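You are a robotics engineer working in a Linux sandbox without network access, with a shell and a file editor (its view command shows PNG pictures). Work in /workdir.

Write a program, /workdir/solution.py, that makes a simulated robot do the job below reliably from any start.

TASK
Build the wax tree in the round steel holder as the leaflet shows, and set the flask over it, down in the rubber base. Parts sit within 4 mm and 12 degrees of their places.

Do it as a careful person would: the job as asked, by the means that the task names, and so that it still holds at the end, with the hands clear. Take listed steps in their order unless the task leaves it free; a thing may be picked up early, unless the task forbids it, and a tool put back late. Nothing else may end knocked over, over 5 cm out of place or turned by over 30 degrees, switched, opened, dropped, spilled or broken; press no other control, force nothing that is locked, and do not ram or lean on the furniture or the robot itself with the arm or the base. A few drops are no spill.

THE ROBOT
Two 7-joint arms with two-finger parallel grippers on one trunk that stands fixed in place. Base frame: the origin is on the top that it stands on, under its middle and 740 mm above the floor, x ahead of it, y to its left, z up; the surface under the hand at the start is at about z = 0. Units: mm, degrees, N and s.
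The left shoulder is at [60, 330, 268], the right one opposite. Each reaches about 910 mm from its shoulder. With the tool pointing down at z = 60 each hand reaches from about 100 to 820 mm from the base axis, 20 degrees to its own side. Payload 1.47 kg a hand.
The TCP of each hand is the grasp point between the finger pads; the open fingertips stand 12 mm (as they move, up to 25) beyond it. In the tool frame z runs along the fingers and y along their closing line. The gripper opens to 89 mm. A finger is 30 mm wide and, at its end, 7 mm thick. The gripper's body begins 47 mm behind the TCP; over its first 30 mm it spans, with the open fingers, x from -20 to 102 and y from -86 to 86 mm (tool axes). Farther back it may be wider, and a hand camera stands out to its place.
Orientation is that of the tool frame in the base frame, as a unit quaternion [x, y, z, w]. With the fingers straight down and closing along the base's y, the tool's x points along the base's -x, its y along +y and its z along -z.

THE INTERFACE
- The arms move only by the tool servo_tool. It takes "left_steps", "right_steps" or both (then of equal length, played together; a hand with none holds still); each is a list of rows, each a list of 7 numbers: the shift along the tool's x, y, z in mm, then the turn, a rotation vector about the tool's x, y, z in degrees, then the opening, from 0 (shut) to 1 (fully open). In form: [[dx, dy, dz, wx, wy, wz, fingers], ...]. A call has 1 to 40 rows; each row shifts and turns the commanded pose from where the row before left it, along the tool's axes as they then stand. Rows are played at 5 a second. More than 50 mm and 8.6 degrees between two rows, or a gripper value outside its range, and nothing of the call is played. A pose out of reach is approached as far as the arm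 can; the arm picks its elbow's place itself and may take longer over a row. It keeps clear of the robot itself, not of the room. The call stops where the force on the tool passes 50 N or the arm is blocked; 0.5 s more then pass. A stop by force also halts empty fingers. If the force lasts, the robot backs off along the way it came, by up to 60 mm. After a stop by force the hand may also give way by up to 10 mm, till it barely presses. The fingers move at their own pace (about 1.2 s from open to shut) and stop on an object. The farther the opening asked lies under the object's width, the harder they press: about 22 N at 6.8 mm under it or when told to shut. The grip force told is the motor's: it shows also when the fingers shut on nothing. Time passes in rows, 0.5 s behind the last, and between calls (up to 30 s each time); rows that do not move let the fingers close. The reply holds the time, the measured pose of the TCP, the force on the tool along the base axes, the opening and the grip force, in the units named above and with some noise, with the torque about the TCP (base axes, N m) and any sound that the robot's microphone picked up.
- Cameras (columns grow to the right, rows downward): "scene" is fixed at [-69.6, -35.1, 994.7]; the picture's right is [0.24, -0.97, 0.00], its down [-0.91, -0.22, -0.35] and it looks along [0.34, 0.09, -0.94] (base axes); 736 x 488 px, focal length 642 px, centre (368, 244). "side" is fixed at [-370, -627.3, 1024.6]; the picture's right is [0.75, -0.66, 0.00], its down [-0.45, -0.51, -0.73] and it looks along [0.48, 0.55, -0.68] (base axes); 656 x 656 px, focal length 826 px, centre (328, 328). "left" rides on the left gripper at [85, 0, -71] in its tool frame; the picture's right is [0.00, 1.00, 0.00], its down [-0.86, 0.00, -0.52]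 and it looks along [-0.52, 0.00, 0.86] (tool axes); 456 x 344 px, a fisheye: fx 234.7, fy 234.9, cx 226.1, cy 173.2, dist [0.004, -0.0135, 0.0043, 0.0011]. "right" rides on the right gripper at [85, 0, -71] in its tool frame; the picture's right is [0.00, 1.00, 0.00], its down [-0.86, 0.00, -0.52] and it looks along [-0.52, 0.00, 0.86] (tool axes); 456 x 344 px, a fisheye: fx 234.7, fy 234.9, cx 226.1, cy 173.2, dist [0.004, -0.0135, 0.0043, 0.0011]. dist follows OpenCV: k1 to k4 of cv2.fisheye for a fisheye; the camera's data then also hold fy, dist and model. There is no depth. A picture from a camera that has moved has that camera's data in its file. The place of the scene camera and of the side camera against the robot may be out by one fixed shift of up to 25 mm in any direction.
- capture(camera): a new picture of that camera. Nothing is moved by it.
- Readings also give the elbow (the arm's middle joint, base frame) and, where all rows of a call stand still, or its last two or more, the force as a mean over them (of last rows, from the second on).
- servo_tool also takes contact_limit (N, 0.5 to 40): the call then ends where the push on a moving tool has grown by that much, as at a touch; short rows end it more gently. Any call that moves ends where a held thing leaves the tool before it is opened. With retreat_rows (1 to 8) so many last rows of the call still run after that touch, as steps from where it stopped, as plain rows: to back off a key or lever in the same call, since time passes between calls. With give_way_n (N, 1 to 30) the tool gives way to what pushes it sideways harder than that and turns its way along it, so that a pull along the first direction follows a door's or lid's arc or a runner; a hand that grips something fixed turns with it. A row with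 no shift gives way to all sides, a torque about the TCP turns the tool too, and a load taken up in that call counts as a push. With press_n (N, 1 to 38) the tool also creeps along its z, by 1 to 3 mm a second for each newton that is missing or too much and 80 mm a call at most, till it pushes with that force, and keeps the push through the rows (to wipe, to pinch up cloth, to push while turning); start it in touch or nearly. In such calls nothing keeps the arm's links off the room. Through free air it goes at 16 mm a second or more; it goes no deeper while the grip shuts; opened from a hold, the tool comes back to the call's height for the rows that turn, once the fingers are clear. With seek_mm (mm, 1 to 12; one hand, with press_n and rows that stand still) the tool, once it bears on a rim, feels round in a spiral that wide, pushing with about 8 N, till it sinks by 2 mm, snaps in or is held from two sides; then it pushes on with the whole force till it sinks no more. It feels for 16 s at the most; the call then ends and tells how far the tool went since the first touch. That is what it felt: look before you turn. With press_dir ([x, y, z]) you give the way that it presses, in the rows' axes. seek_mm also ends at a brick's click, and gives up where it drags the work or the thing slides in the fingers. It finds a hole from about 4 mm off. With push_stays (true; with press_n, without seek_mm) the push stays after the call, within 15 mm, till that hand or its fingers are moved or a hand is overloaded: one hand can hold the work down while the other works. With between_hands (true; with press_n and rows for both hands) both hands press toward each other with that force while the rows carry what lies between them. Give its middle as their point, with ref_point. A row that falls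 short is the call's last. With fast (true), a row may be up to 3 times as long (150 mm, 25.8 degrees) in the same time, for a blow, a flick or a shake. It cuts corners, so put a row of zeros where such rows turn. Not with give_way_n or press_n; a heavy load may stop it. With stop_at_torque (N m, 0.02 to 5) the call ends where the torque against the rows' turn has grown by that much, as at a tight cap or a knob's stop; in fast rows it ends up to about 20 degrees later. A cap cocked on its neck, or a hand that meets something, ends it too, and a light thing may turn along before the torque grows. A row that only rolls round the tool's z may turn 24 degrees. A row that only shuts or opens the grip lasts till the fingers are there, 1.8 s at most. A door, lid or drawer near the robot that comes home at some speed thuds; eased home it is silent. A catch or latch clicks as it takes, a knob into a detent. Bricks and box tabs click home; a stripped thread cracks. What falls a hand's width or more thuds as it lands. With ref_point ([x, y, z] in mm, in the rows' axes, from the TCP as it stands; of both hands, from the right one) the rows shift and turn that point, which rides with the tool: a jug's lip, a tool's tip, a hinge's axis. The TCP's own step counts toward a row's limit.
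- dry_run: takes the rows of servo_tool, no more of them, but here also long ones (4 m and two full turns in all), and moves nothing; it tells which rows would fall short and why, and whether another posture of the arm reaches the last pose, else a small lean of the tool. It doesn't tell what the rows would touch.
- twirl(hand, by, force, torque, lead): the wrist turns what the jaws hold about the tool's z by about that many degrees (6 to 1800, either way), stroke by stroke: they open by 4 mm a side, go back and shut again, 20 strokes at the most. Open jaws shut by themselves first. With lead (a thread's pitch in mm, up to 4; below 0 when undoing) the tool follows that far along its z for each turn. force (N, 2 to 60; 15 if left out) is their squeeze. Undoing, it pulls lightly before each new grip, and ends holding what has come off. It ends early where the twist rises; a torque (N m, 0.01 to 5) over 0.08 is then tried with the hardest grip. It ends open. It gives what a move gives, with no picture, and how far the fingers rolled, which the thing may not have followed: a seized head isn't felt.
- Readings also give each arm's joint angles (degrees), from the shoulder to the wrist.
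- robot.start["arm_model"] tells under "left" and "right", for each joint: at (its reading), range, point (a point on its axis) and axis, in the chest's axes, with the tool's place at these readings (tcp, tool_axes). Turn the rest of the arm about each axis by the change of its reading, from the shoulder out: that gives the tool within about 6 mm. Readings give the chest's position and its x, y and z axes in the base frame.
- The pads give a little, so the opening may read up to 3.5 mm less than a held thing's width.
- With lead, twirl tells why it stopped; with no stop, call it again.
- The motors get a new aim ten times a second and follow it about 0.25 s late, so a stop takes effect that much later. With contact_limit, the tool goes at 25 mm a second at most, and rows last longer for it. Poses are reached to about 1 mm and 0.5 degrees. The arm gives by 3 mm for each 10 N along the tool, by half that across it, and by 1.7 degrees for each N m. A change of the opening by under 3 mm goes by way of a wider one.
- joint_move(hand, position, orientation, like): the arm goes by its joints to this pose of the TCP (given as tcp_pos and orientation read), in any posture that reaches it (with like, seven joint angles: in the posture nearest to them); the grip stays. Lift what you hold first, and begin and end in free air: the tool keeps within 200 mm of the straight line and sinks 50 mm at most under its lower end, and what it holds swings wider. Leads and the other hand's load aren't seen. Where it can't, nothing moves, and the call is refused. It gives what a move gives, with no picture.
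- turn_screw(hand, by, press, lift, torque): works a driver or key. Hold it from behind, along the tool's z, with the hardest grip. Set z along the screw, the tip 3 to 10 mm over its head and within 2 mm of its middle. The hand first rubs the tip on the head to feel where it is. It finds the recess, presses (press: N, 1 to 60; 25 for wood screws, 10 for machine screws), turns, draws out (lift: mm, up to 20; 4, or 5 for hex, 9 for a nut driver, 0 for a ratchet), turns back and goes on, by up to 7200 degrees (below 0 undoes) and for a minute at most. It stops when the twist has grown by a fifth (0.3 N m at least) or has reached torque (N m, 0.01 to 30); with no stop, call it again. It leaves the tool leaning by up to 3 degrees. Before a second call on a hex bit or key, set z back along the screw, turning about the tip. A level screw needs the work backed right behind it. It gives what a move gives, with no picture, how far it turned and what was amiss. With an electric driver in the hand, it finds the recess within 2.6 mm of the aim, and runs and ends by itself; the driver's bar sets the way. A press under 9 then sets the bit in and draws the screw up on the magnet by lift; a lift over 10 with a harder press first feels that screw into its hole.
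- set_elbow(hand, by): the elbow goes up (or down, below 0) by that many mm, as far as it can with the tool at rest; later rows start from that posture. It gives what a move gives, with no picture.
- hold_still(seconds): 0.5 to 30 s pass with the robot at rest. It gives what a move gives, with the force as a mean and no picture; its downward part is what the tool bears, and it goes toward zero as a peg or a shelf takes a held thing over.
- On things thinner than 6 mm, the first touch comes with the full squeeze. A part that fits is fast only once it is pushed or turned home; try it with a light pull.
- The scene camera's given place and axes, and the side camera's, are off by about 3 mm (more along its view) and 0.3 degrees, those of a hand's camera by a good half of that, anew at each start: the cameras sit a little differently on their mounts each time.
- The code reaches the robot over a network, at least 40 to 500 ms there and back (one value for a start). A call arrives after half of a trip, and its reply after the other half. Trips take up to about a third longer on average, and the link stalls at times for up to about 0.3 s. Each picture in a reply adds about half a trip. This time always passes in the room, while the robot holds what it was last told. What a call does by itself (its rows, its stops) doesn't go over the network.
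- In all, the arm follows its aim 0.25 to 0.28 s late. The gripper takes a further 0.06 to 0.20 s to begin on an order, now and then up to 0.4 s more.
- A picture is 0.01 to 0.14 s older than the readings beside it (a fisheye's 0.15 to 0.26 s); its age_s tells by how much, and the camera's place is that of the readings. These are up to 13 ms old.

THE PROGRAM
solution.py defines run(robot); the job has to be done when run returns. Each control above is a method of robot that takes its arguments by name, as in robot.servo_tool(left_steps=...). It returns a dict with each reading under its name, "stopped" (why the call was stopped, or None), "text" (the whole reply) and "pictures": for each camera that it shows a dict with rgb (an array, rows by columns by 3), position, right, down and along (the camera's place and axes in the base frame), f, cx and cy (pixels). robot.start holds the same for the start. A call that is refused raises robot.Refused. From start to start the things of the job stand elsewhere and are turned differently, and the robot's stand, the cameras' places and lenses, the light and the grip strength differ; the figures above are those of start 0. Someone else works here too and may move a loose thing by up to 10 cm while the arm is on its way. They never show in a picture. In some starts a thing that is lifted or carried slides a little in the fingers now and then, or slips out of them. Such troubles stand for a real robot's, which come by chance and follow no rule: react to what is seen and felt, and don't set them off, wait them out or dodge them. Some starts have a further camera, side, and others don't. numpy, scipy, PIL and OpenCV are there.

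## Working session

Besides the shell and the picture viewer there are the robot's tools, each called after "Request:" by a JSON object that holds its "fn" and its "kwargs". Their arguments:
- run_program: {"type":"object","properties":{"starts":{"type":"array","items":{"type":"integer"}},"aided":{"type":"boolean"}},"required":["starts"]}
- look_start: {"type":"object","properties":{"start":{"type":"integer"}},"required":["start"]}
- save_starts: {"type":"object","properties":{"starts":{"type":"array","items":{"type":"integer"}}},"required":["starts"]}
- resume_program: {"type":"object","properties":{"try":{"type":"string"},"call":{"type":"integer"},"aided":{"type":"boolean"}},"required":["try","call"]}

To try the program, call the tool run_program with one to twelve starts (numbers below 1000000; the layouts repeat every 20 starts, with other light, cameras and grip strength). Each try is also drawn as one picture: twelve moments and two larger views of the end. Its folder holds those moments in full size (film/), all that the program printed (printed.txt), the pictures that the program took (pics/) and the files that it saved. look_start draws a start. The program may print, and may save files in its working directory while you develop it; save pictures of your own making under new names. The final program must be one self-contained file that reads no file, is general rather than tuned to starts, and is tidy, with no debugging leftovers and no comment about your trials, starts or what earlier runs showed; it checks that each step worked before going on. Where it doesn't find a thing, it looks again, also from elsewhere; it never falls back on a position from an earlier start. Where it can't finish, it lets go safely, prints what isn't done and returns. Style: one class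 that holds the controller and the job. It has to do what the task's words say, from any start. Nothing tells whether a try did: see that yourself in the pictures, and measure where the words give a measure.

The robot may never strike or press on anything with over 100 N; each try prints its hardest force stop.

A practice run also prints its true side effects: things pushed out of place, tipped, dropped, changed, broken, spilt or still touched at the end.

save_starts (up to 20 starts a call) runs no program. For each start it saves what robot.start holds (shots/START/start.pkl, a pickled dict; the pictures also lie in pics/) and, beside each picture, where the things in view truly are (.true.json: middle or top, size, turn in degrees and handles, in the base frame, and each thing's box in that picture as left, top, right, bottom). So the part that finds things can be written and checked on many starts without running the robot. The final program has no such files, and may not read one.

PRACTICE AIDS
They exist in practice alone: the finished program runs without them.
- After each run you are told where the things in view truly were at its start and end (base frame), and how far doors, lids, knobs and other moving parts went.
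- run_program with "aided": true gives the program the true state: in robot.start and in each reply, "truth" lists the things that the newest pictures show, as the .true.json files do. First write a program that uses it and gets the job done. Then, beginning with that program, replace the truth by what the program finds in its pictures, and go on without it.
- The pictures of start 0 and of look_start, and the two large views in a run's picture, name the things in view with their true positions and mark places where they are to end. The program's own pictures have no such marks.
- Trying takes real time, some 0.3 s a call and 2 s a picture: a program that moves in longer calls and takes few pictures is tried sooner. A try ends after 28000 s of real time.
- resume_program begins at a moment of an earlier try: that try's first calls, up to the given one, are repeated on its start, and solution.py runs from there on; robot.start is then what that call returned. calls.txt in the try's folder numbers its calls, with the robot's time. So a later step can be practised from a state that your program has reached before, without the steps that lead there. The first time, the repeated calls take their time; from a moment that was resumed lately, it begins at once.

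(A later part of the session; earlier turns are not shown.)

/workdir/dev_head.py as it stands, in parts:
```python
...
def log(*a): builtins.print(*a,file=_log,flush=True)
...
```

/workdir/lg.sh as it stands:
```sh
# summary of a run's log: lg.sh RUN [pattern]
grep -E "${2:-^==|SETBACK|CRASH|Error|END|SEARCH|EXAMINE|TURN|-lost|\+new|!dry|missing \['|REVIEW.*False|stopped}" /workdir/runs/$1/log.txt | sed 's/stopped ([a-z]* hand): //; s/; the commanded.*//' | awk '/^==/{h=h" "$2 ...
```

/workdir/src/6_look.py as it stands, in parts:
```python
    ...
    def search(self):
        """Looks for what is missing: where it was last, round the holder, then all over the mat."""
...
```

```bash
cd /workdir; cat > lg.py <<'E'
import sys,re
# lg.py RUN [pattern] [lo hi]: summary of a run's log
run=sys.argv[1];pat=sys.argv[2] if len(sys.argv)>2 and sys.argv[2] else r"^==|SETBACK|CRASH|Error|END|SEARCH|EXAMINE|TURN|-lost|\+new|!dry|missing \['|REVIEW.*False|stopped"
lo,hi=(int(sys.argv[3]),int(sys.argv[4])) if len(sys.argv)>4 else (0,99999)
h='';prev=None;n=0;cur=0
for l in open('/workdir/runs/%s/log.txt'%run):
    m=re.search(r'#(\d+)',l)
    if m: cur=int(m[1])
    if not lo<=cur<=hi or not re.search(pat,l): continue
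    l=re.sub(r'stopped \([a-z]* hand\): ','',l.rstrip());l=re.sub(r'; the commanded.*','',l);l=re.sub(r'  +',' ',l)
    if l.startswith('=='): h+=' '+l[3:].split(' #')[0].replace(' ','');continue
    if h: print('=='+h);h=''
    k=re.sub(r'#\d+','',l)
    if k==prev: n+=1;continue
    if n: print('   (x%d)'%(n+1))
    n=0;prev=k;print(l[:220])
if n: print('   (x%d)'%(n+1))
if h: print('=='+h)
E
rm lg.sh; for s in 3 4 5 11 12; do echo "##### $s"; python lg.py 019_start$s | head -24; done; echo "#### 6"; python lg.py 019_start6 | tail -8; echo "#### 8"; python lg.py 019_start8 | tail -8
```

```text
##### 3
== rubberbase
SETBACK #88 rubber base the base was not gripped
 -lost #92 base[ 399.4 -284.4 10. ] y-1 t0 s0.60
 +new #92 base[ 483.5 -331.5 10. ] y0 t0 s0.97
SETBACK #92 rubber base the base has moved
== shorttrunk lowerrunner signet1 signet2 signet3 signet4
SETBACK #388 signet 4 the left arm refused a move
   (x32)
END 700s #424 cpu 138
##### 4
== rubberbase
EXAMINE #74 signet[ 210.6 -113.9 11. ] y111 t95 s0.94L
 +new #83 signet[ 210.6 -113.9 10.6] y111 t95 s0.94L
== shorttrunk lowerrunner signet1
EXAMINE #187 signet[338.6 210.6 4.3] y82 t85 s0.95L
 +new #198 signet[338.7 211.4 4.2] y80 t85 s0.95
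 #219 324s joint l [197.6 44.9 148.2] F [-2.9 -0.3 -4. ] w 0.0 [ 49 -8 3 139 19 70 34] the held thing left the tool
SETBACK #219 signet 1 the left arm was stopped on its way
SEARCH #221 ['signet']
 +new #231 signet[416.9 32.9 4.2] y-169 t85 s0.63
EXAMINE #231 signet[416.9 32.9 4.2] y-169 t85 s0.63
 +new #242 signet[418.6 33.3 4.2] y-168 t85 s0.95
SETBACK #261 signet 1 no free way for the left arm
   (x28)
END 621s #295 cpu 244
##### 5
== rubberbase
EXAMINE #73 signet[313.5 -57.9 8.8] y93 t103 s0.95L
 +new #82 signet[311.8 -58.9 8.7] y99 t113 s0.80L
== shorttrunk
SETBACK #172 short trunk no free way for the left arm
   (x2)
 #177 368s joint r [-135.4 -83. 726.6] F [ 0.5 -0.5 0.3] w 50.7 [ 21 -33 86 37 -37 123 16] !DEV like [ 5 -56 85 68 4 98 -33] the arm was blocked (arm near the robot's body)
SETBACK #177 short trunk the right arm was stopped on its way
 #191 401s joint r [-80.2 153.5 345.1] F [-1.5 -0.3 -0.3] w 0.0 [ 6 -55 93 94 -10 82 -32] the held thing left the tool
SETBACK #191 short trunk the right arm was stopped on its way
SEARCH #193 ['short trunk']
 +new #210 short trunk[-10.6 204.7 6. ] y87 t90 s0.98
SETBACK #215 short trunk the left arm refused a move
   (x27)
END 565s #245 cpu 203
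##### 11
== rubberbase shorttrunk lowerrunner signet1 signet2 signet3 signet4 signet5 longtrunk upperrunner band1 band2 band3 band4 band5 heart
SETBACK #787 heart the left arm refused a move
   (x32)
END 1211s #823 cpu 206
##### 12
== rubberbase
EXAMINE #72 signet[377.7 95. 7.1] y137 t107 s0.90L
 +new #84 signet[374.6 92.7 8.6] y130 t119 s0.79L
SETBACK #96 rubber base there is no place for the signet
   (x30)
CRASH Traceback (most recent call last):
AttributeError: 'WaxTreeJob' object has no attribute '_goal'
END 471s #127 cpu 286
#### 6
SETBACK #1016 band 4 the band did not go in
== band5
SETBACK #1049 band 5 no free way for the right arm
== heart
SETBACK #1089 heart the heart has slid in the fingers
== flask
   (x2)
END 1785s #1175 cpu 215
#### 8
 +new #926 flask[235.1 37.7 65. ] y1 t0 s0.54
 -lost #931 flask[239.9 36.6 65. ] y3 t0 s0.60
SETBACK #931 flask the flask has moved
SEARCH #932 ['flask']
 +new #956 flask[503.4 75.6 65. ] y2 t0 s0.55
EXAMINE #956 flask[503.4 75.6 65. ] y2 t0 s0.55
 +new #965 flask[581.7 398. 65. ] y-1 t0 s0.90
END 1475s #1001 cpu 179
```

```bash
cd /workdir; python lg.py 019_start3 . 370 390 | head -40; echo; python lg.py 019_start11 . 780 788 | head -24; echo;  python lg.py 019_start5 . 168 216 | grep -v capture | head -60
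```

```text
 #370 capture left
 GAUGE #370 2 signet agree 0.61 dfoot [-0.1 0.3 0.3] drot [-0.1 0.5 0.1]
 #371 536s joint r [359.8 -85.9 146.3] F [ 0.6 -0.2 0. ] w 10.9 [ 20 -10 19 141 4 48 -107]
 INSERT #371 signet 3 right yaw -36 lean 1
 #373 capture right
 GAUGE #373 1 signet agree 0.54 dfoot [-0.1 0.1 -0. ] drot [-0.1 -1.6 -0. ]
 slid 0.48
 REFIT #373 lower runner [0.5 0.4] yaw -35.7 -> -35.6 agree 0.58
 #375 540s servo r [362. -85.7 102.3] F [-1. 0.2 -0.7] w 10.9 L4
 #376 541s servo r [361. -85.5 101.3] F [0.3 0.7 0.1] w 10.9 L
 #377 543s servo r [361.1 -86.9 95.5] F [0. 0.9 0.1] w 10.9 L
 #379 capture right
 LEAN #379 3.5
 #380 546s servo r [359.2 -84.9 91.9] F [0.8 0.3 0.3] w 10.9 L
 LETGO foot [360.2 -85.5 35. ] off [-1.2 0.4 -0.1]
 #381 547s servo r [359.2 -84.9 91.9] F [ 0.3 -1. 0.6] w 15.1 L
 #382 549s servo r [359.9 -84.5 148.1] F [-0.9 0.1 0. ] w 15.1 L
 #383 551s servo r [360. -84.5 148. ] F [ 0. -1.1 -0.1] w 50.2 L
 #385 capture right
 REFIT #385 lower runner [-0.2 -0.1] yaw -36.0 -> -35.2 agree 0.53
 CONFIRM #385 signet 3 ['0.89']
== signet4
PICK #385 left signet[137. 249. 4.2] y-24 t85 s0.98 tilt 40 cost 70 hold 30 rack
 #386 556s joint l [225.9 115.5 271.1] F [ 0.9 0. -0.5] w 50.0 [ 40 -22 4 130 9 94 -17]
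 !REFUSED joint_move it found no way there; nothing moved
 #387 558s joint l [156. 162.7 165.4] F [-0.1 0. -0.4] w 50.0 [ 57 -26 9 151 -2 83 -19]
 !REFUSED joint_move it found no way there; nothing moved
 #388 559s joint l [137.9 201.2 122.2] F [-0.4 0.7 0.5] w 50.0 [ 66 -27 11 162 -8 78 -21]
 !REFUSED joint_move it found no way there; nothing moved
SETBACK #388 signet 4 the left arm refused a move
PICK #389 left signet[137. 249. 4.2] y-24 t85 s0.98 tilt 40 cost 56 hold 30 rack
 !REFUSED joint_move it found no way there; nothing moved
 #390 565s joint l [135.5 222.9 102.6] F [-0.5 0.2 0.3] w 50.0 [ 73 -28 9 167 -12 75 -20]
 !REFUSED joint_move it found no way there; nothing moved
SETBACK #390 signet 4 the left arm refused a move

 #780 1103s servo r [278.2 -47.4 130.3] F [0.3 0.1 1. ] w 14.3 L
 #781 1106s servo r [276.7 -46.2 186. ] F [-0.4 0.1 0.1] w 14.3 L
 #782 1107s servo r [276.5 -46.5 185. ] F [ 0. 0.3 -0.1] w 50.4 L
 #784 capture right
 REFIT #784 upper runner [-0.1 -0.1] yaw -108.0 -> -107.3 agree 0.48
 CONFIRM #784 band 5 ['0.98']
== heart
PICK #784 left heart[ 53. 232.1 22. ] y156 t0 s0.95 tilt 38 cost 123 hold 76 seat
 !REFUSED joint_move it found no way there; nothing moved
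 #785 1113s joint l [216.5 123.5 304.5] F [-0.1 0. 0.3] w 50.6 [ 16 -31 10 134 28 99 -2]
 !REFUSED joint_move it found no way there; nothing moved
 #786 1114s joint l [123.5 159.9 230.2] F [-0.1 -0.3 0.3] w 50.6 [ 24 -41 14 151 25 99 4]
 !REFUSED joint_move it found no way there; nothing moved
 #787 1115s joint l [ 87.1 191.8 192.9] F [ 0. 0.6 -0.2] w 50.6 [ 28 -46 15 160 24 99 7]
 !REFUSED joint_move it found no way there; nothing moved
SETBACK #787 heart the left arm refused a move
PICK #788 left heart[ 53. 232.1 22. ] y156 t0 s0.95 tilt 38 cost 108 hold 76 seat
 !REFUSED joint_move it found no way there; nothing moved

 #168 315s servo r [242.8 -70.6 93.6] F [ 0.1 -0.5 -0.6] w 26.3 L
 #169 316s servo r [241.7 -70.8 93.3] F [0.7 0.1 0. ] w 50.7 L
 REFIT #171 rubber base [ 0.6 -1.5] yaw -0.1 -> -2.8 agree 0.23
 CONFIRM #171 rubber base ['0.97']
== shorttrunk
PICK #171 left short trunk[ 4.5 201.1 13.5] y1 t0 s0.92 tilt 38 cost 37 hold 76 seat
 #172 331s joint r [ 424.3 -177.2 440.1] F [ 0.3 0. -0.9] w 50.7 [ 1 -12 1 100 33 100 -15]
SETBACK #172 short trunk no free way for the left arm
PICK #173 left short trunk[ 4.5 201.1 13.5] y1 t0 s0.92 tilt 38 cost 76 hold 76 seat
SETBACK #173 short trunk no free way for the left arm
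PICK #174 right short trunk[ 4.5 201.1 13.5] y1 t0 s0.92 tilt 38 cost 92 hold 76 seat
 #175 364s joint r [ 242.8 -180.3 763.5] F [ 0. -0.5 0.8] w 50.7 [ -4 -24 -3 54 45 118 1]
 #176 366s joint r [ -75.2 -115. 750. ] F [-0.7 0.2 0.9] w 50.7 [ 22 -32 73 36 -35 126 35] !DEV like [-13 -35 -7 7 61 138 15]
 #177 368s joint r [-135.4 -83. 726.6] F [ 0.5 -0.5 0.3] w 50.7 [ 21 -33 86 37 -37 123 16] !DEV like [ 5 -56 85 68 4 98 -33] the arm was blocked (arm near the robot's body)
SETBACK #177 short trunk the right arm was stopped on its way
PICK #178 right short trunk[ 4.5 201.1 13.5] y1 t0 s0.92 tilt 38 cost 91 hold 76 seat
 #179 378s joint r [-189.1 152.5 426.2] F [ 0.2 -0.6 0.2] w 50.7 [ 3 -48 98 70 -7 92 -37]
 #180 380s joint r [ -0.6 200.5 93.9] F [-0.3 -0.1 0.8] w 50.7 [-16 -61 110 102 22 61 -89]
 #184 384s servo r [ -0.5 200.6 93.9] F [-0.3 0.1 -0.2] w 20.5 L
 #185 386s servo r [ 0.4 197.4 57.7] F [0.4 0.1 0.1] w 20.5 L4
 #186 387s servo r [ 0.6 198.3 57.6] F [-0.8 -0.6 -0.9] w 20.5 L
 #187 388s servo r [ 1.6 198.4 58.6] F [0.2 0.7 0.6] w 20.5 L
 #188 390s servo r [ 2.1 200.4 38.9] F [ 0.1 -0.2 0.5] w 20.5 L3
 #189 392s servo r [ 2.3 200.3 38.9] F [-0.9 0.1 0.4] w 12.1 L
 #190 394s servo r [ 2.4 199.3 95.7] F [-0.2 0.5 0.3] w 12.1 L
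 got w 12.1 (11.9) short trunk[ 5.7 199.1 13.5] y5 t0 s0.98
 !REFUSED joint_move it found no way there; nothing moved
 #191 401s joint r [-80.2 153.5 345.1] F [-1.5 -0.3 -0.3] w 0.0 [ 6 -55 93 94 -10 82 -32] the held thing left the tool
SETBACK #191 short trunk the right arm was stopped on its way
 #193 404s servo r [-88.7 127.1 370. ] F [-0.9 0.4 0.2] w 0.0 L
SEARCH #193 ['short trunk']
 !REFUSED joint_move it found no way there; nothing moved
 #194 406s joint r [-67.9 160.6 225.6] F [ 0. -0.1 0.6] w 0.0 [ -4 -48 102 97 10 78 -51]
 !REFUSED joint_move it found no way there; nothing moved
   (x3)
 #195 409s joint r [-69.8 150.1 165.3] F [-0.1 0. -0.3] w 0.0 [ -4 -56 96 104 34 77 -90]
 !REFUSED joint_move it found no way there; nothing moved
   (x6)
 #196 429s joint r [-305. 130.4 484.1] F [0.1 0. 0.1] w 0.0 [ 26 -47 86 83 -9 66 -35] !DEV like [ 15 -77 60 81 37 73 -61]
 !REFUSED joint_move it found no way there; nothing moved
 #197 431s joint r [-467.2 -59.5 596.3] F [0.4 0.3 0.8] w 0.0 [ 41 -59 78 71 -16 66 -20] !DEV like [ 24 -88 42 70 39 71 -46]
 !REFUSED joint_move it found no way there; nothing moved
 #198 433s joint r [-532.5 -195. 617.5] F [ 0.6 -0.1 -0.6] w 0.0 [ 48 -68 74 67 -19 64 -13] !DEV like [ 29 -93 33 65 40 71 -39]
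 #199 435s joint r [-577.3 -350.4 609. ] F [-0.8 -0.5 0.5] w 0.0 [ 54 -77 71 61 -20 64 -6] !DEV like [ 34 -99 24 59 41 70 -32]
 !REFUSED joint_move it found no way there; nothing moved
 #200 436s joint r [-308.5 -70.6 734.5] F [ 0.5 -0.3 -0.7] w 0.0 [ 40 -60 54 70 -7 73 -9]
 !REFUSED joint_move it found no way there; nothing moved
   (x2)
 #201 441s joint r [-94.4 194.9 134.5] F [ 0.1 -0.9 -0.2] w 0.0 [-16 -75 89 89 60 94 99]
 #202 443s servo r [-94.3 194.9 134.4] F [-0.8 0.5 -0.2] w 88.8 L
 #205 452s joint r [-403.3 113. 552. ] F [-0.4 0.3 -0.4] w 88.8 [ 9 -85 52 67 36 67 45]
 !REFUSED joint_move it found no way there; nothing moved
 #206 453s joint r [-579.6 -198. 682.6] F [-0.4 0.3 -0.7] w 88.8 [ 21 -90 34 56 24 54 18]
 #207 455s joint r [-624.8 -612.4 656. ] F [ 0.1 0.1 -0.3] w 88.8 [ 34 -96 16 46 13 40 -9]
 #208 456s joint r [-319. -327. 922.4] F [0.2 0.9 1.4] w 88.8 [ 26 -74 13 59 17 56 -10]
 #209 458s joint r [ 61.4 -157.2 902.3] F [0.1 0. 0.7] w 88.8 [ 17 -54 9 73 24 70 -12]
 #210 459s joint r [ 424.4 -177.4 439.9] F [ 0.5 -0.2 -0.5] w 88.8 [ 1 -12 1 100 33 100 -15]
 +new #210 short trunk[-10.6 204.7 6. ] y87 t90 s0.98
PICK #210 left short trunk[-10.6 204.7 6. ] y87 t90 s0.98 tilt 55 cost 254 hold 40 seat
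 #211 471s joint l [424.8 176.8 440.9] F [ 0.1 -0.5 -0.2] w 49.8 [ 2 -12 0 100 32 100 -15]
```

```bash
cd /workdir && wc -l src/*.py && cat src/1_geometry.py src/2_shapes.py
```

```text
  195 src/1_geometry.py
  147 src/2_shapes.py
  103 src/2b_holds.py
  314 src/3_vision.py
  240 src/4_motion.py
  178 src/5_stock.py
  218 src/6_look.py
  147 src/7_plan.py
  210 src/8_handle.py
  124 src/9_job.py
 1876 total
"""Builds the wax tree in the steel holder and sets the flask over it.

Lengths are in mm, angles in degrees, poses are 4 x 4 matrices in the base frame.
"""
import contextlib
import itertools
from types import SimpleNamespace

import cv2
import numpy as np
from scipy.ndimage import gaussian_filter1d
from scipy.sparse.csgraph import dijkstra
from scipy.spatial import cKDTree
from scipy.spatial.transform import Rotation

# ---------------------------------------------------------------- geometry

X, Y, Z = np.eye(3)
DOWN = np.diag([-1.0, 1, -1])
norm, inv = np.linalg.norm, np.linalg.inv


def axis_turn(i, j, degrees):
    a = np.radians(degrees)
    R = np.zeros(np.shape(a) + (3, 3))
    R[..., 3 - i - j, 3 - i - j] = 1
    R[..., i, i] = R[..., j, j] = np.cos(a)
    R[..., j, i], R[..., i, j] = np.sin(a), -np.sin(a)
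    return R


def rx(degrees):
    return axis_turn(1, 2, degrees)


def ry(degrees):
    return axis_turn(2, 0, degrees)


def rz(degrees):
    return axis_turn(0, 1, degrees)


def turn(vector):
    return Rotation.from_rotvec(vector, degrees=True).as_matrix()


def turn_vector(R):
    return Rotation.from_matrix(R).as_rotvec(degrees=True)


def pose(R=np.eye(3), p=(0, 0, 0)):
    T = np.zeros(np.shape(R)[:-2] + (4, 4))
    T[..., :3, :3], T[..., :3, 3], T[..., 3, 3] = R, p, 1
    return T


def shifted(T, by):
    return pose(T[:3, :3], T[:3, 3] + by)


def apply(T, points):
    return np.asarray(points, float) @ T[:3, :3].T + T[:3, 3]


def wrap(degrees, period=360):
    return (degrees + period / 2) % period - period / 2


def heading(vector):
    return np.degrees(np.arctan2(vector[1], vector[0]))


def angle(a, b):
    return np.degrees(np.arccos(np.clip(a @ b / norm(a) / norm(b), -1, 1)))


def alike(A, B, shift, spin):
    return norm(A[:3, 3] - B[:3, 3]) < shift and norm(turn_vector(A[:3, :3].T @ B[:3, :3])) < spin


def tool_axes(yaw, tilt=0):
    """Fingers down, the camera looking towards yaw; a tilt swings the fingers that way."""
    return rz(yaw) @ ry(-tilt) @ DOWN


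# ---------------------------------------------------------------- the arms

HANDS = ("left", "right")
OTHER = {"left": "right", "right": "left"}
MIRROR = {"left": np.diag([1.0, -1, 1]), "right": np.eye(3)}
SHOULDER, UPPER_ARM = np.array([60, -330, 268.0]), np.array([52.5, 0, 293])
FOREARM, WRIST = np.array([-77.5, 0, 342.5]), np.array([-76, 0, 246.8])
FLANGE = np.diag([-1.0, -1, 1])
LOW = np.array([-175, -116, -175, -3, -175, -95, -175])
HIGH = np.array([175, 118, 175, 181, 175, 178, 175])
EASY, EASY_SPAN = np.array([0, 0, 0, 100, 0, 55, 0]), np.array([110, 85, 110, 68, 130, 95, 155])
# The camera of a parked arm sees what the other arm holds up: along the closing line, and across it.
PARKED = np.array([0.0, -12, 2, 100, 33, 100, -15])
SHOWN = np.array([[36.0, -4, 4, 95, 15, 62, 55], [36, -4, 4, 95, 15, 62, 145]])
FOOTPRINTS = [(0, 0, 60), (60, 330, 70), (60, -330, 70)]
# Balls that cover the right arm: link, centre in the link's frame, radius. Link 6 is the hand.
BALLS = np.array([
    (0, 0, 0, -235, 60), (0, 0, 0, -175, 52), (0, 0, 0, -115, 52), (0, 0, 0, -60, 52),
    (0, 0, 0, 0, 54), (1, 0, 95, 0, 48), (1, 0, 95, 55, 48), (1, 0, 80, 110, 48),
    (1, 0, 0, 130, 48), (1, 0, 0, 180, 48), (2, 26, 0, 240, 48), (2, 52, 0, 293, 48),
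    (3, 0, -90, 0, 46), (3, -77, -90, 0, 46), (3, -77, -50, 77, 45), (3, -77, 0, 127, 45),
    (4, 0, 0, -165, 44), (4, 0, -30, -120, 40), (4, 0, -65, -70, 34), (4, 0, -75, 0, 36),
    (5, 0, 0, 0, 45), (5, -5, 45, 0, 42), (5, -76, 15, -15, 46), (5, -76, 0, 35, 44),
    (5, -76, 0, 80, 42), (6, -10, 0, -115, 52), (6, 0, 35, -65, 38), (6, 0, -35, -65, 38),
    (6, 0, 0, -5, 32), (6, 50, 0, -105, 18), (6, 88, 0, -76, 22)], float)
LINK, RADIUS = BALLS[:, 0].astype(int), BALLS[:, 4]


def forward(hand, q):
    """The tool poses and the centres of the covering balls for rows of joint angles."""
    q = np.atleast_2d(q)
    R, frames = np.eye(3), []
    for k, about in enumerate((rz, ry, rz, ry, rz, ry, rz)):
        R = R @ about(q[:, k])
        frames.append(R)
    frames[6] = R @ FLANGE
    shoulder = np.tile(SHOULDER, (len(q), 1))
    elbow = shoulder + frames[2] @ UPPER_ARM
    wrist = elbow + frames[3] @ FOREARM
    tcp = wrist + frames[5] @ WRIST
    origins = np.array([shoulder, shoulder, shoulder, elbow, wrist, wrist, tcp])
    centres = np.einsum("bnij,bj->nbi", np.array(frames)[LINK], BALLS[:, 1:4])
    M = MIRROR[hand]
    return pose(M @ frames[6] @ M, tcp @ M), (centres + origins[LINK].swapaxes(0, 1)) @ M


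def inverse(hand, T, spare=4):
    """All postures for a tool pose, in steps of the last joint, that keep off the joint limits."""
    M = MIRROR[hand]
    q7 = np.arange(-171.0, 172, 1.5)
    R6 = M @ T[:3, :3] @ M @ FLANGE @ rz(-q7)
    reach = M @ T[:3, 3] - R6 @ WRIST - SHOULDER
    a, b = norm(UPPER_ARM), norm(FOREARM)
    bend = ((reach ** 2).sum(1) - a * a - b * b) / (2 * a * b)
    ok = abs(bend) < 0.985
    q7, R6, reach = q7[ok], R6[ok], reach[ok]
    q4 = np.degrees(np.arccos(bend[ok])) + angle(UPPER_ARM, FOREARM)
    w4, w6 = ry(-q4) @ UPPER_ARM + FOREARM, np.einsum("nji,nj->ni", R6, reach)
    with np.errstate(invalid="ignore"):
        spread = np.arccos(w4[:, 2] / np.hypot(w6[:, 0], w6[:, 2]))
    found = []
    for wrist_side, shoulder_side in itertools.product((1, -1), repeat=2):
        q6 = wrap(np.degrees(wrist_side * spread - np.arctan2(w6[:, 0], w6[:, 2])))
        q5 = wrap(heading(w4.T) - heading(np.einsum("nij,nj->in", ry(q6), w6)))
        R3 = R6 @ ry(-q6) @ rz(-q5) @ ry(-q4)
        q1 = heading(shoulder_side * R3[:, :2, 2].T)
        q2 = shoulder_side * np.degrees(np.arccos(np.clip(R3[:, 2, 2], -1, 1)))
        q3 = heading(shoulder_side * (R3[:, 2, :2] * [-1, 1]).T)
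        found.append(np.stack([q1, q2, q3, q4, q5, q6, q7], 1))
    q = np.concatenate(found)
    return q[((q > LOW + spare) & (q < HIGH - spare)).all(1)]


def finger_reach(opening):
    """How far the fingertips stand beyond the TCP."""
    return np.interp(opening, [0, 8, 22, 44.6, 66.6, 89], [24.8, 25.4, 25.3, 23.6, 19.7, 12.2])


def hand_boxes(opening):
    """Boxes (lowest and highest corner, tool frame) that cover the hand; the first four are fingers."""
    h, t = opening / 2, finger_reach(opening)
    side = np.array([[(-15, h, t - 40), (15, h + 7, t)],
                     [(-8.5, h + 7, t - 40), (8.5, h + 13.5, t - 9.5)],
                     [(-14, h + 1, -50), (14, h + 20, t - 40)],
                     [(-9, h + 13, -88), (9, 56 + 0.7 * h, t - 55)]])
    mirrored = np.sort(side * [1, -1, 1], axis=1)
    body = np.array([[(-24, -52, -85), (29, 52, -46)], [(-38, -52, -165), (38, 52, -85)],
                     [(-57, -19, -145), (-30, 19, -82)], [(29, -7, -130), (78, 7, -80)],
                     [(70, -13, -95), (107, 13, -58)]])
    return np.concatenate([side[:2], mirrored[:2], side[2:], mirrored[2:], body])


def corners(boxes):
    picks = np.array(list(itertools.product((0, 1), repeat=3)))
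    return np.asarray(boxes, float)[..., picks, [0, 1, 2]]


def bounds(points):
    return np.array([[points.min(0), points.max(0)]])


def box_gaps(boxes, points):
    """For each box the distance to the nearest point, below 0 where one lies inside."""
    if not len(points):
        return np.full(len(boxes), 99.0)
    d = np.maximum(boxes[:, None, 0] - points, points - boxes[:, None, 1])
    return (norm(np.maximum(d, 0), axis=2) + np.minimum(d.max(2), 0)).min(1)


# ---------------------------------------------------------------- the things

def circle(r, z, x=0.0, n=24):
    a = np.linspace(0, 2 * np.pi, n, endpoint=False)
    return np.stack([x + r * np.cos(a), r * np.sin(a), np.full(n, z)], 1)


def lathe(profile, x=0.0, n=20):
    return np.concatenate([circle(r, z, x, n) for r, z in profile])


def turned_skin(profile, step, x=0.0):
    """Points on the surface that a profile of (radius, height) sweeps out."""
    rings = []
    for a, b in zip(profile, profile[1:]):
        for r, z in np.linspace(a, b, int(norm(np.subtract(a, b)) / step) + 2):
            rings.append(circle(r, z, x, int(2 * np.pi * r / step) + 1))
    return np.concatenate(rings)


def box_skin(low, high, step):
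    """Points on the top and the sides of a box."""
    axes = [np.linspace(a, b, int((b - a) / step) + 2) for a, b in zip(low, high)]
    P = np.stack(np.meshgrid(*axes), -1).reshape(-1, 3)
    return P[(P[:, :2] == low[:2]).any(1) | (P == high).any(1)]


def shape(colour, hulls, skin, middle, period=0, rims=()):
    """A model: convex pieces, surface points, the height of its middle, its turn symmetry."""
    ends = np.cumsum([0] + [len(piece) for piece in (*hulls, *rims)])
    pieces = [np.arange(a, b) for a, b in zip(ends, ends[1:])]
    points = np.concatenate([*hulls, *rims])
    boxes = np.concatenate([bounds(np.concatenate(part)) for part in (hulls[:-1], hulls[-1:]) if part])
    return SimpleNamespace(
        colour=colour, points=points, boxes=boxes + [[-1], [1]], hulls=pieces[:len(hulls)], rims=pieces[len(hulls):],
        skin=np.concatenate(skin), middle=middle * Z, period=period,
        size=norm(points - middle * Z, axis=1).max(), height=points[:, 2].max())


def trunk_shape(length):
    pin = [(2.7, 0), (3.5, 0.8), (3.5, length - 0.8), (2.7, length)]
    body = [(5.95, 7.8), (5.95, length - 7.8)]
    skin = turned_skin(pin[:2] + body + pin[2:] + [(0, length)], 2.5)
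    return shape("red", [lathe(pin), lathe(body)], [skin], length / 2)


def runner_shape():
    hub, socket = [(7.5, 0), (7.5, 18)], [(5.15, 0), (5.15, 10.6)]
    arm = lathe([(2.85, 5), (2.85, 26)], n=8)[:, ::-1] + 2.45 * Z
    hulls, skin = [lathe(hub)], [turned_skin(hub + [(4, 18)], 3)]
    for R in rz(72 * np.arange(5)):
        hulls += [lathe(socket, SOCKET_CIRCLE) @ R.T, arm @ R.T]
        skin += [turned_skin(socket + [(3, 10.6)], 3, SOCKET_CIRCLE) @ R.T,
                 box_skin((9, -2, 2.5), (23, 2, 5.3), 4) @ R.T]
    return shape("red", hulls, skin, 6, period=72)


def ring_cut(kind, a):
    """A ring's outer radius and half width at an angle from its top."""
    return [np.interp(abs(a), [0, 15, 30, 45, 60, 90, 180], row) for row in RINGS[kind][2:]]


def ring_shape(kind, colour):
    """A ring in the plane y = 0, on a stem."""
    (centre, inner, _, _), cuts = RINGS[kind], []
    for a in np.linspace(-180, 180, 25):
        r, w = ring_cut(kind, a)
        cut = [(0, s * y, z) for s in (1, -1)
               for y, z in ((w - 0.4, inner), (w, (inner + r) / 2), (w - 1.2, r))]
        cuts.append(cut @ ry(a).T + centre * Z)
    stem = [(1.3, 0), (2, 0.7), (2, centre - inner - 0.5)]
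    hulls = [np.concatenate(cuts[k:k + 2]) for k in range(24)] + [lathe(stem, n=10)]
    return shape(colour, hulls, cuts + [turned_skin(stem, 2.5)], centre, period=180)


def heart_shape():
    pin, collar = [(2.7, 0), (3.4, 0.7), (3.4, 8)], [(4.9, 7.8), (4.9, 9.3), (3.4, 15)]
    hulls = [lathe(pin), lathe(collar)]
    for side in (1, -1):
        lobe = np.vstack([circle(5.93, 0, 5.9 * side, 16)[:, [0, 2, 1]] + 30.1 * Z,
                          [(2.5, 0, 16), (-2.5, 0, 16)]])
        hulls.append(np.vstack([lobe + 2.9 * Y, lobe - 2.9 * Y]))
    skin = hulls[2:] + [turned_skin(pin + collar, 2.5), box_skin((-6, -2.9, 22), (6, 2.9, 33), 3)]
    return shape("purple", hulls, skin, 22, period=180)


def rack_shape(x, y):
    box = (-x, -y, 0), (x, y, 14.2)
    return shape("wood", [corners(box)], [box_skin(*box, 3.5)], 14, period=180)


def holder_shape():
    lug = (-11, -83.6, 0), (11, 83.6, 4.6)
    skin = [turned_skin([(63.8, 0), (63.8, 10.1), (58.5, 10.1), (57, 4), (0, 4)], 3),
            box_skin(*lug, 3.5)]
    skin += [turned_skin([(4.5, 7), (0, 7)], 3) + 74 * side * Y for side in (1, -1)]
    return shape("steel", [lathe([(63.8, 0), (63.8, 10.1)], n=72), corners(lug)], skin, 7, 180)


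def base_shape():
    profile = [(55.9, 0), (55.9, 19), (51, 19), (51, 5), (8, 5), (8, 16), (4, 16)]
    return shape("black", [lathe(profile[:2], n=72)], [turned_skin(profile, 4)], 10)


def flask_shape():
    wall = [(50, 0), (50, 130)]
    skin = [turned_skin(wall, 5), circle(48, 130, n=60)]
    return shape("grey", [lathe(wall, n=72)], skin, 65, rims=[circle(49, 130, n=72)])


SOCKET_CIRCLE = 29.0
# The rings: height of the centre, inner radius, and outer radii and half widths from top to stem.
RINGS = {"signet": (27, 9.55, [13.3, 13.9, 14.2, 13.5, 12.3, 11.6, 11.25], [5.25, 5.1, 4.8, 4.1, 3.3, 2.5, 2.4]),
         "band": (26.5, 9, [11.6] * 7, [4.4] * 7)}
SHAPES = {
    "holder": holder_shape(), "base": base_shape(), "flask": flask_shape(),
    "rack": rack_shape(39.2, 101), "block": rack_shape(24.5, 61),
    "short trunk": trunk_shape(27), "long trunk": trunk_shape(45),
    "runner": runner_shape(), "heart": heart_shape(),
    "signet": ring_shape("signet", "olive"), "band": ring_shape("band", "blue")}
COUNTS = {kind: 1 for kind in SHAPES} | {"signet": 5, "band": 5, "runner": 2}
ROUND = {"holder": (63.8, 10), "base": (55.9, 19), "flask": (49, 130)}
# The lean of each part's axis when it lies on its side.
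LYING = {"signet": 85, "band": 90, "heart": 95, "short trunk": 90, "long trunk": 90}
# How far a fit may shift and turn a thing: at rest, in any attitude, on its pin, rocking on its pin.
FLAT, FREE = [4, 4, 0.01, 0.01, 0.01, 10], [3, 3, 3, 10, 10, 10]
SEATED, ROCKING = [1, 1, 0.01, 0.01, 0.01, 6], [1, 1, 0.3, 6, 6, 6]
# The same between the pads, which close along y: held by flat faces, round the axis, by its edges.
BY_FACES, BY_SHAFT, BY_EDGES = [2, 0.15, 2, 0.3, 2, 0.3], [2, 0.15, 2, 0.3, 2, 8], [2, 0.5, 2, 3, 6, 3]
# Where the small wooden block is screwed down, from the holder.
BLOCK_PLACE = np.array([55.2, 164.8, 0])
# The mouths of the rack's holes, and the height at which a ring stands in one.
RACK_HOLES, IN_RACK = np.array([(x, y, 14.2) for x in (-20, 20) for y in range(-80, 81, 40)]), 6.3


def new_thing(kind, T, fixed=False):
    return SimpleNamespace(kind=kind, T=T, fixed=fixed, score=0, leans=False, views=[])


def middle_of(thing):
    return apply(thing.T, SHAPES[thing.kind].middle)


def skin_of(thing):
    return apply(thing.T, SHAPES[thing.kind].skin)
```

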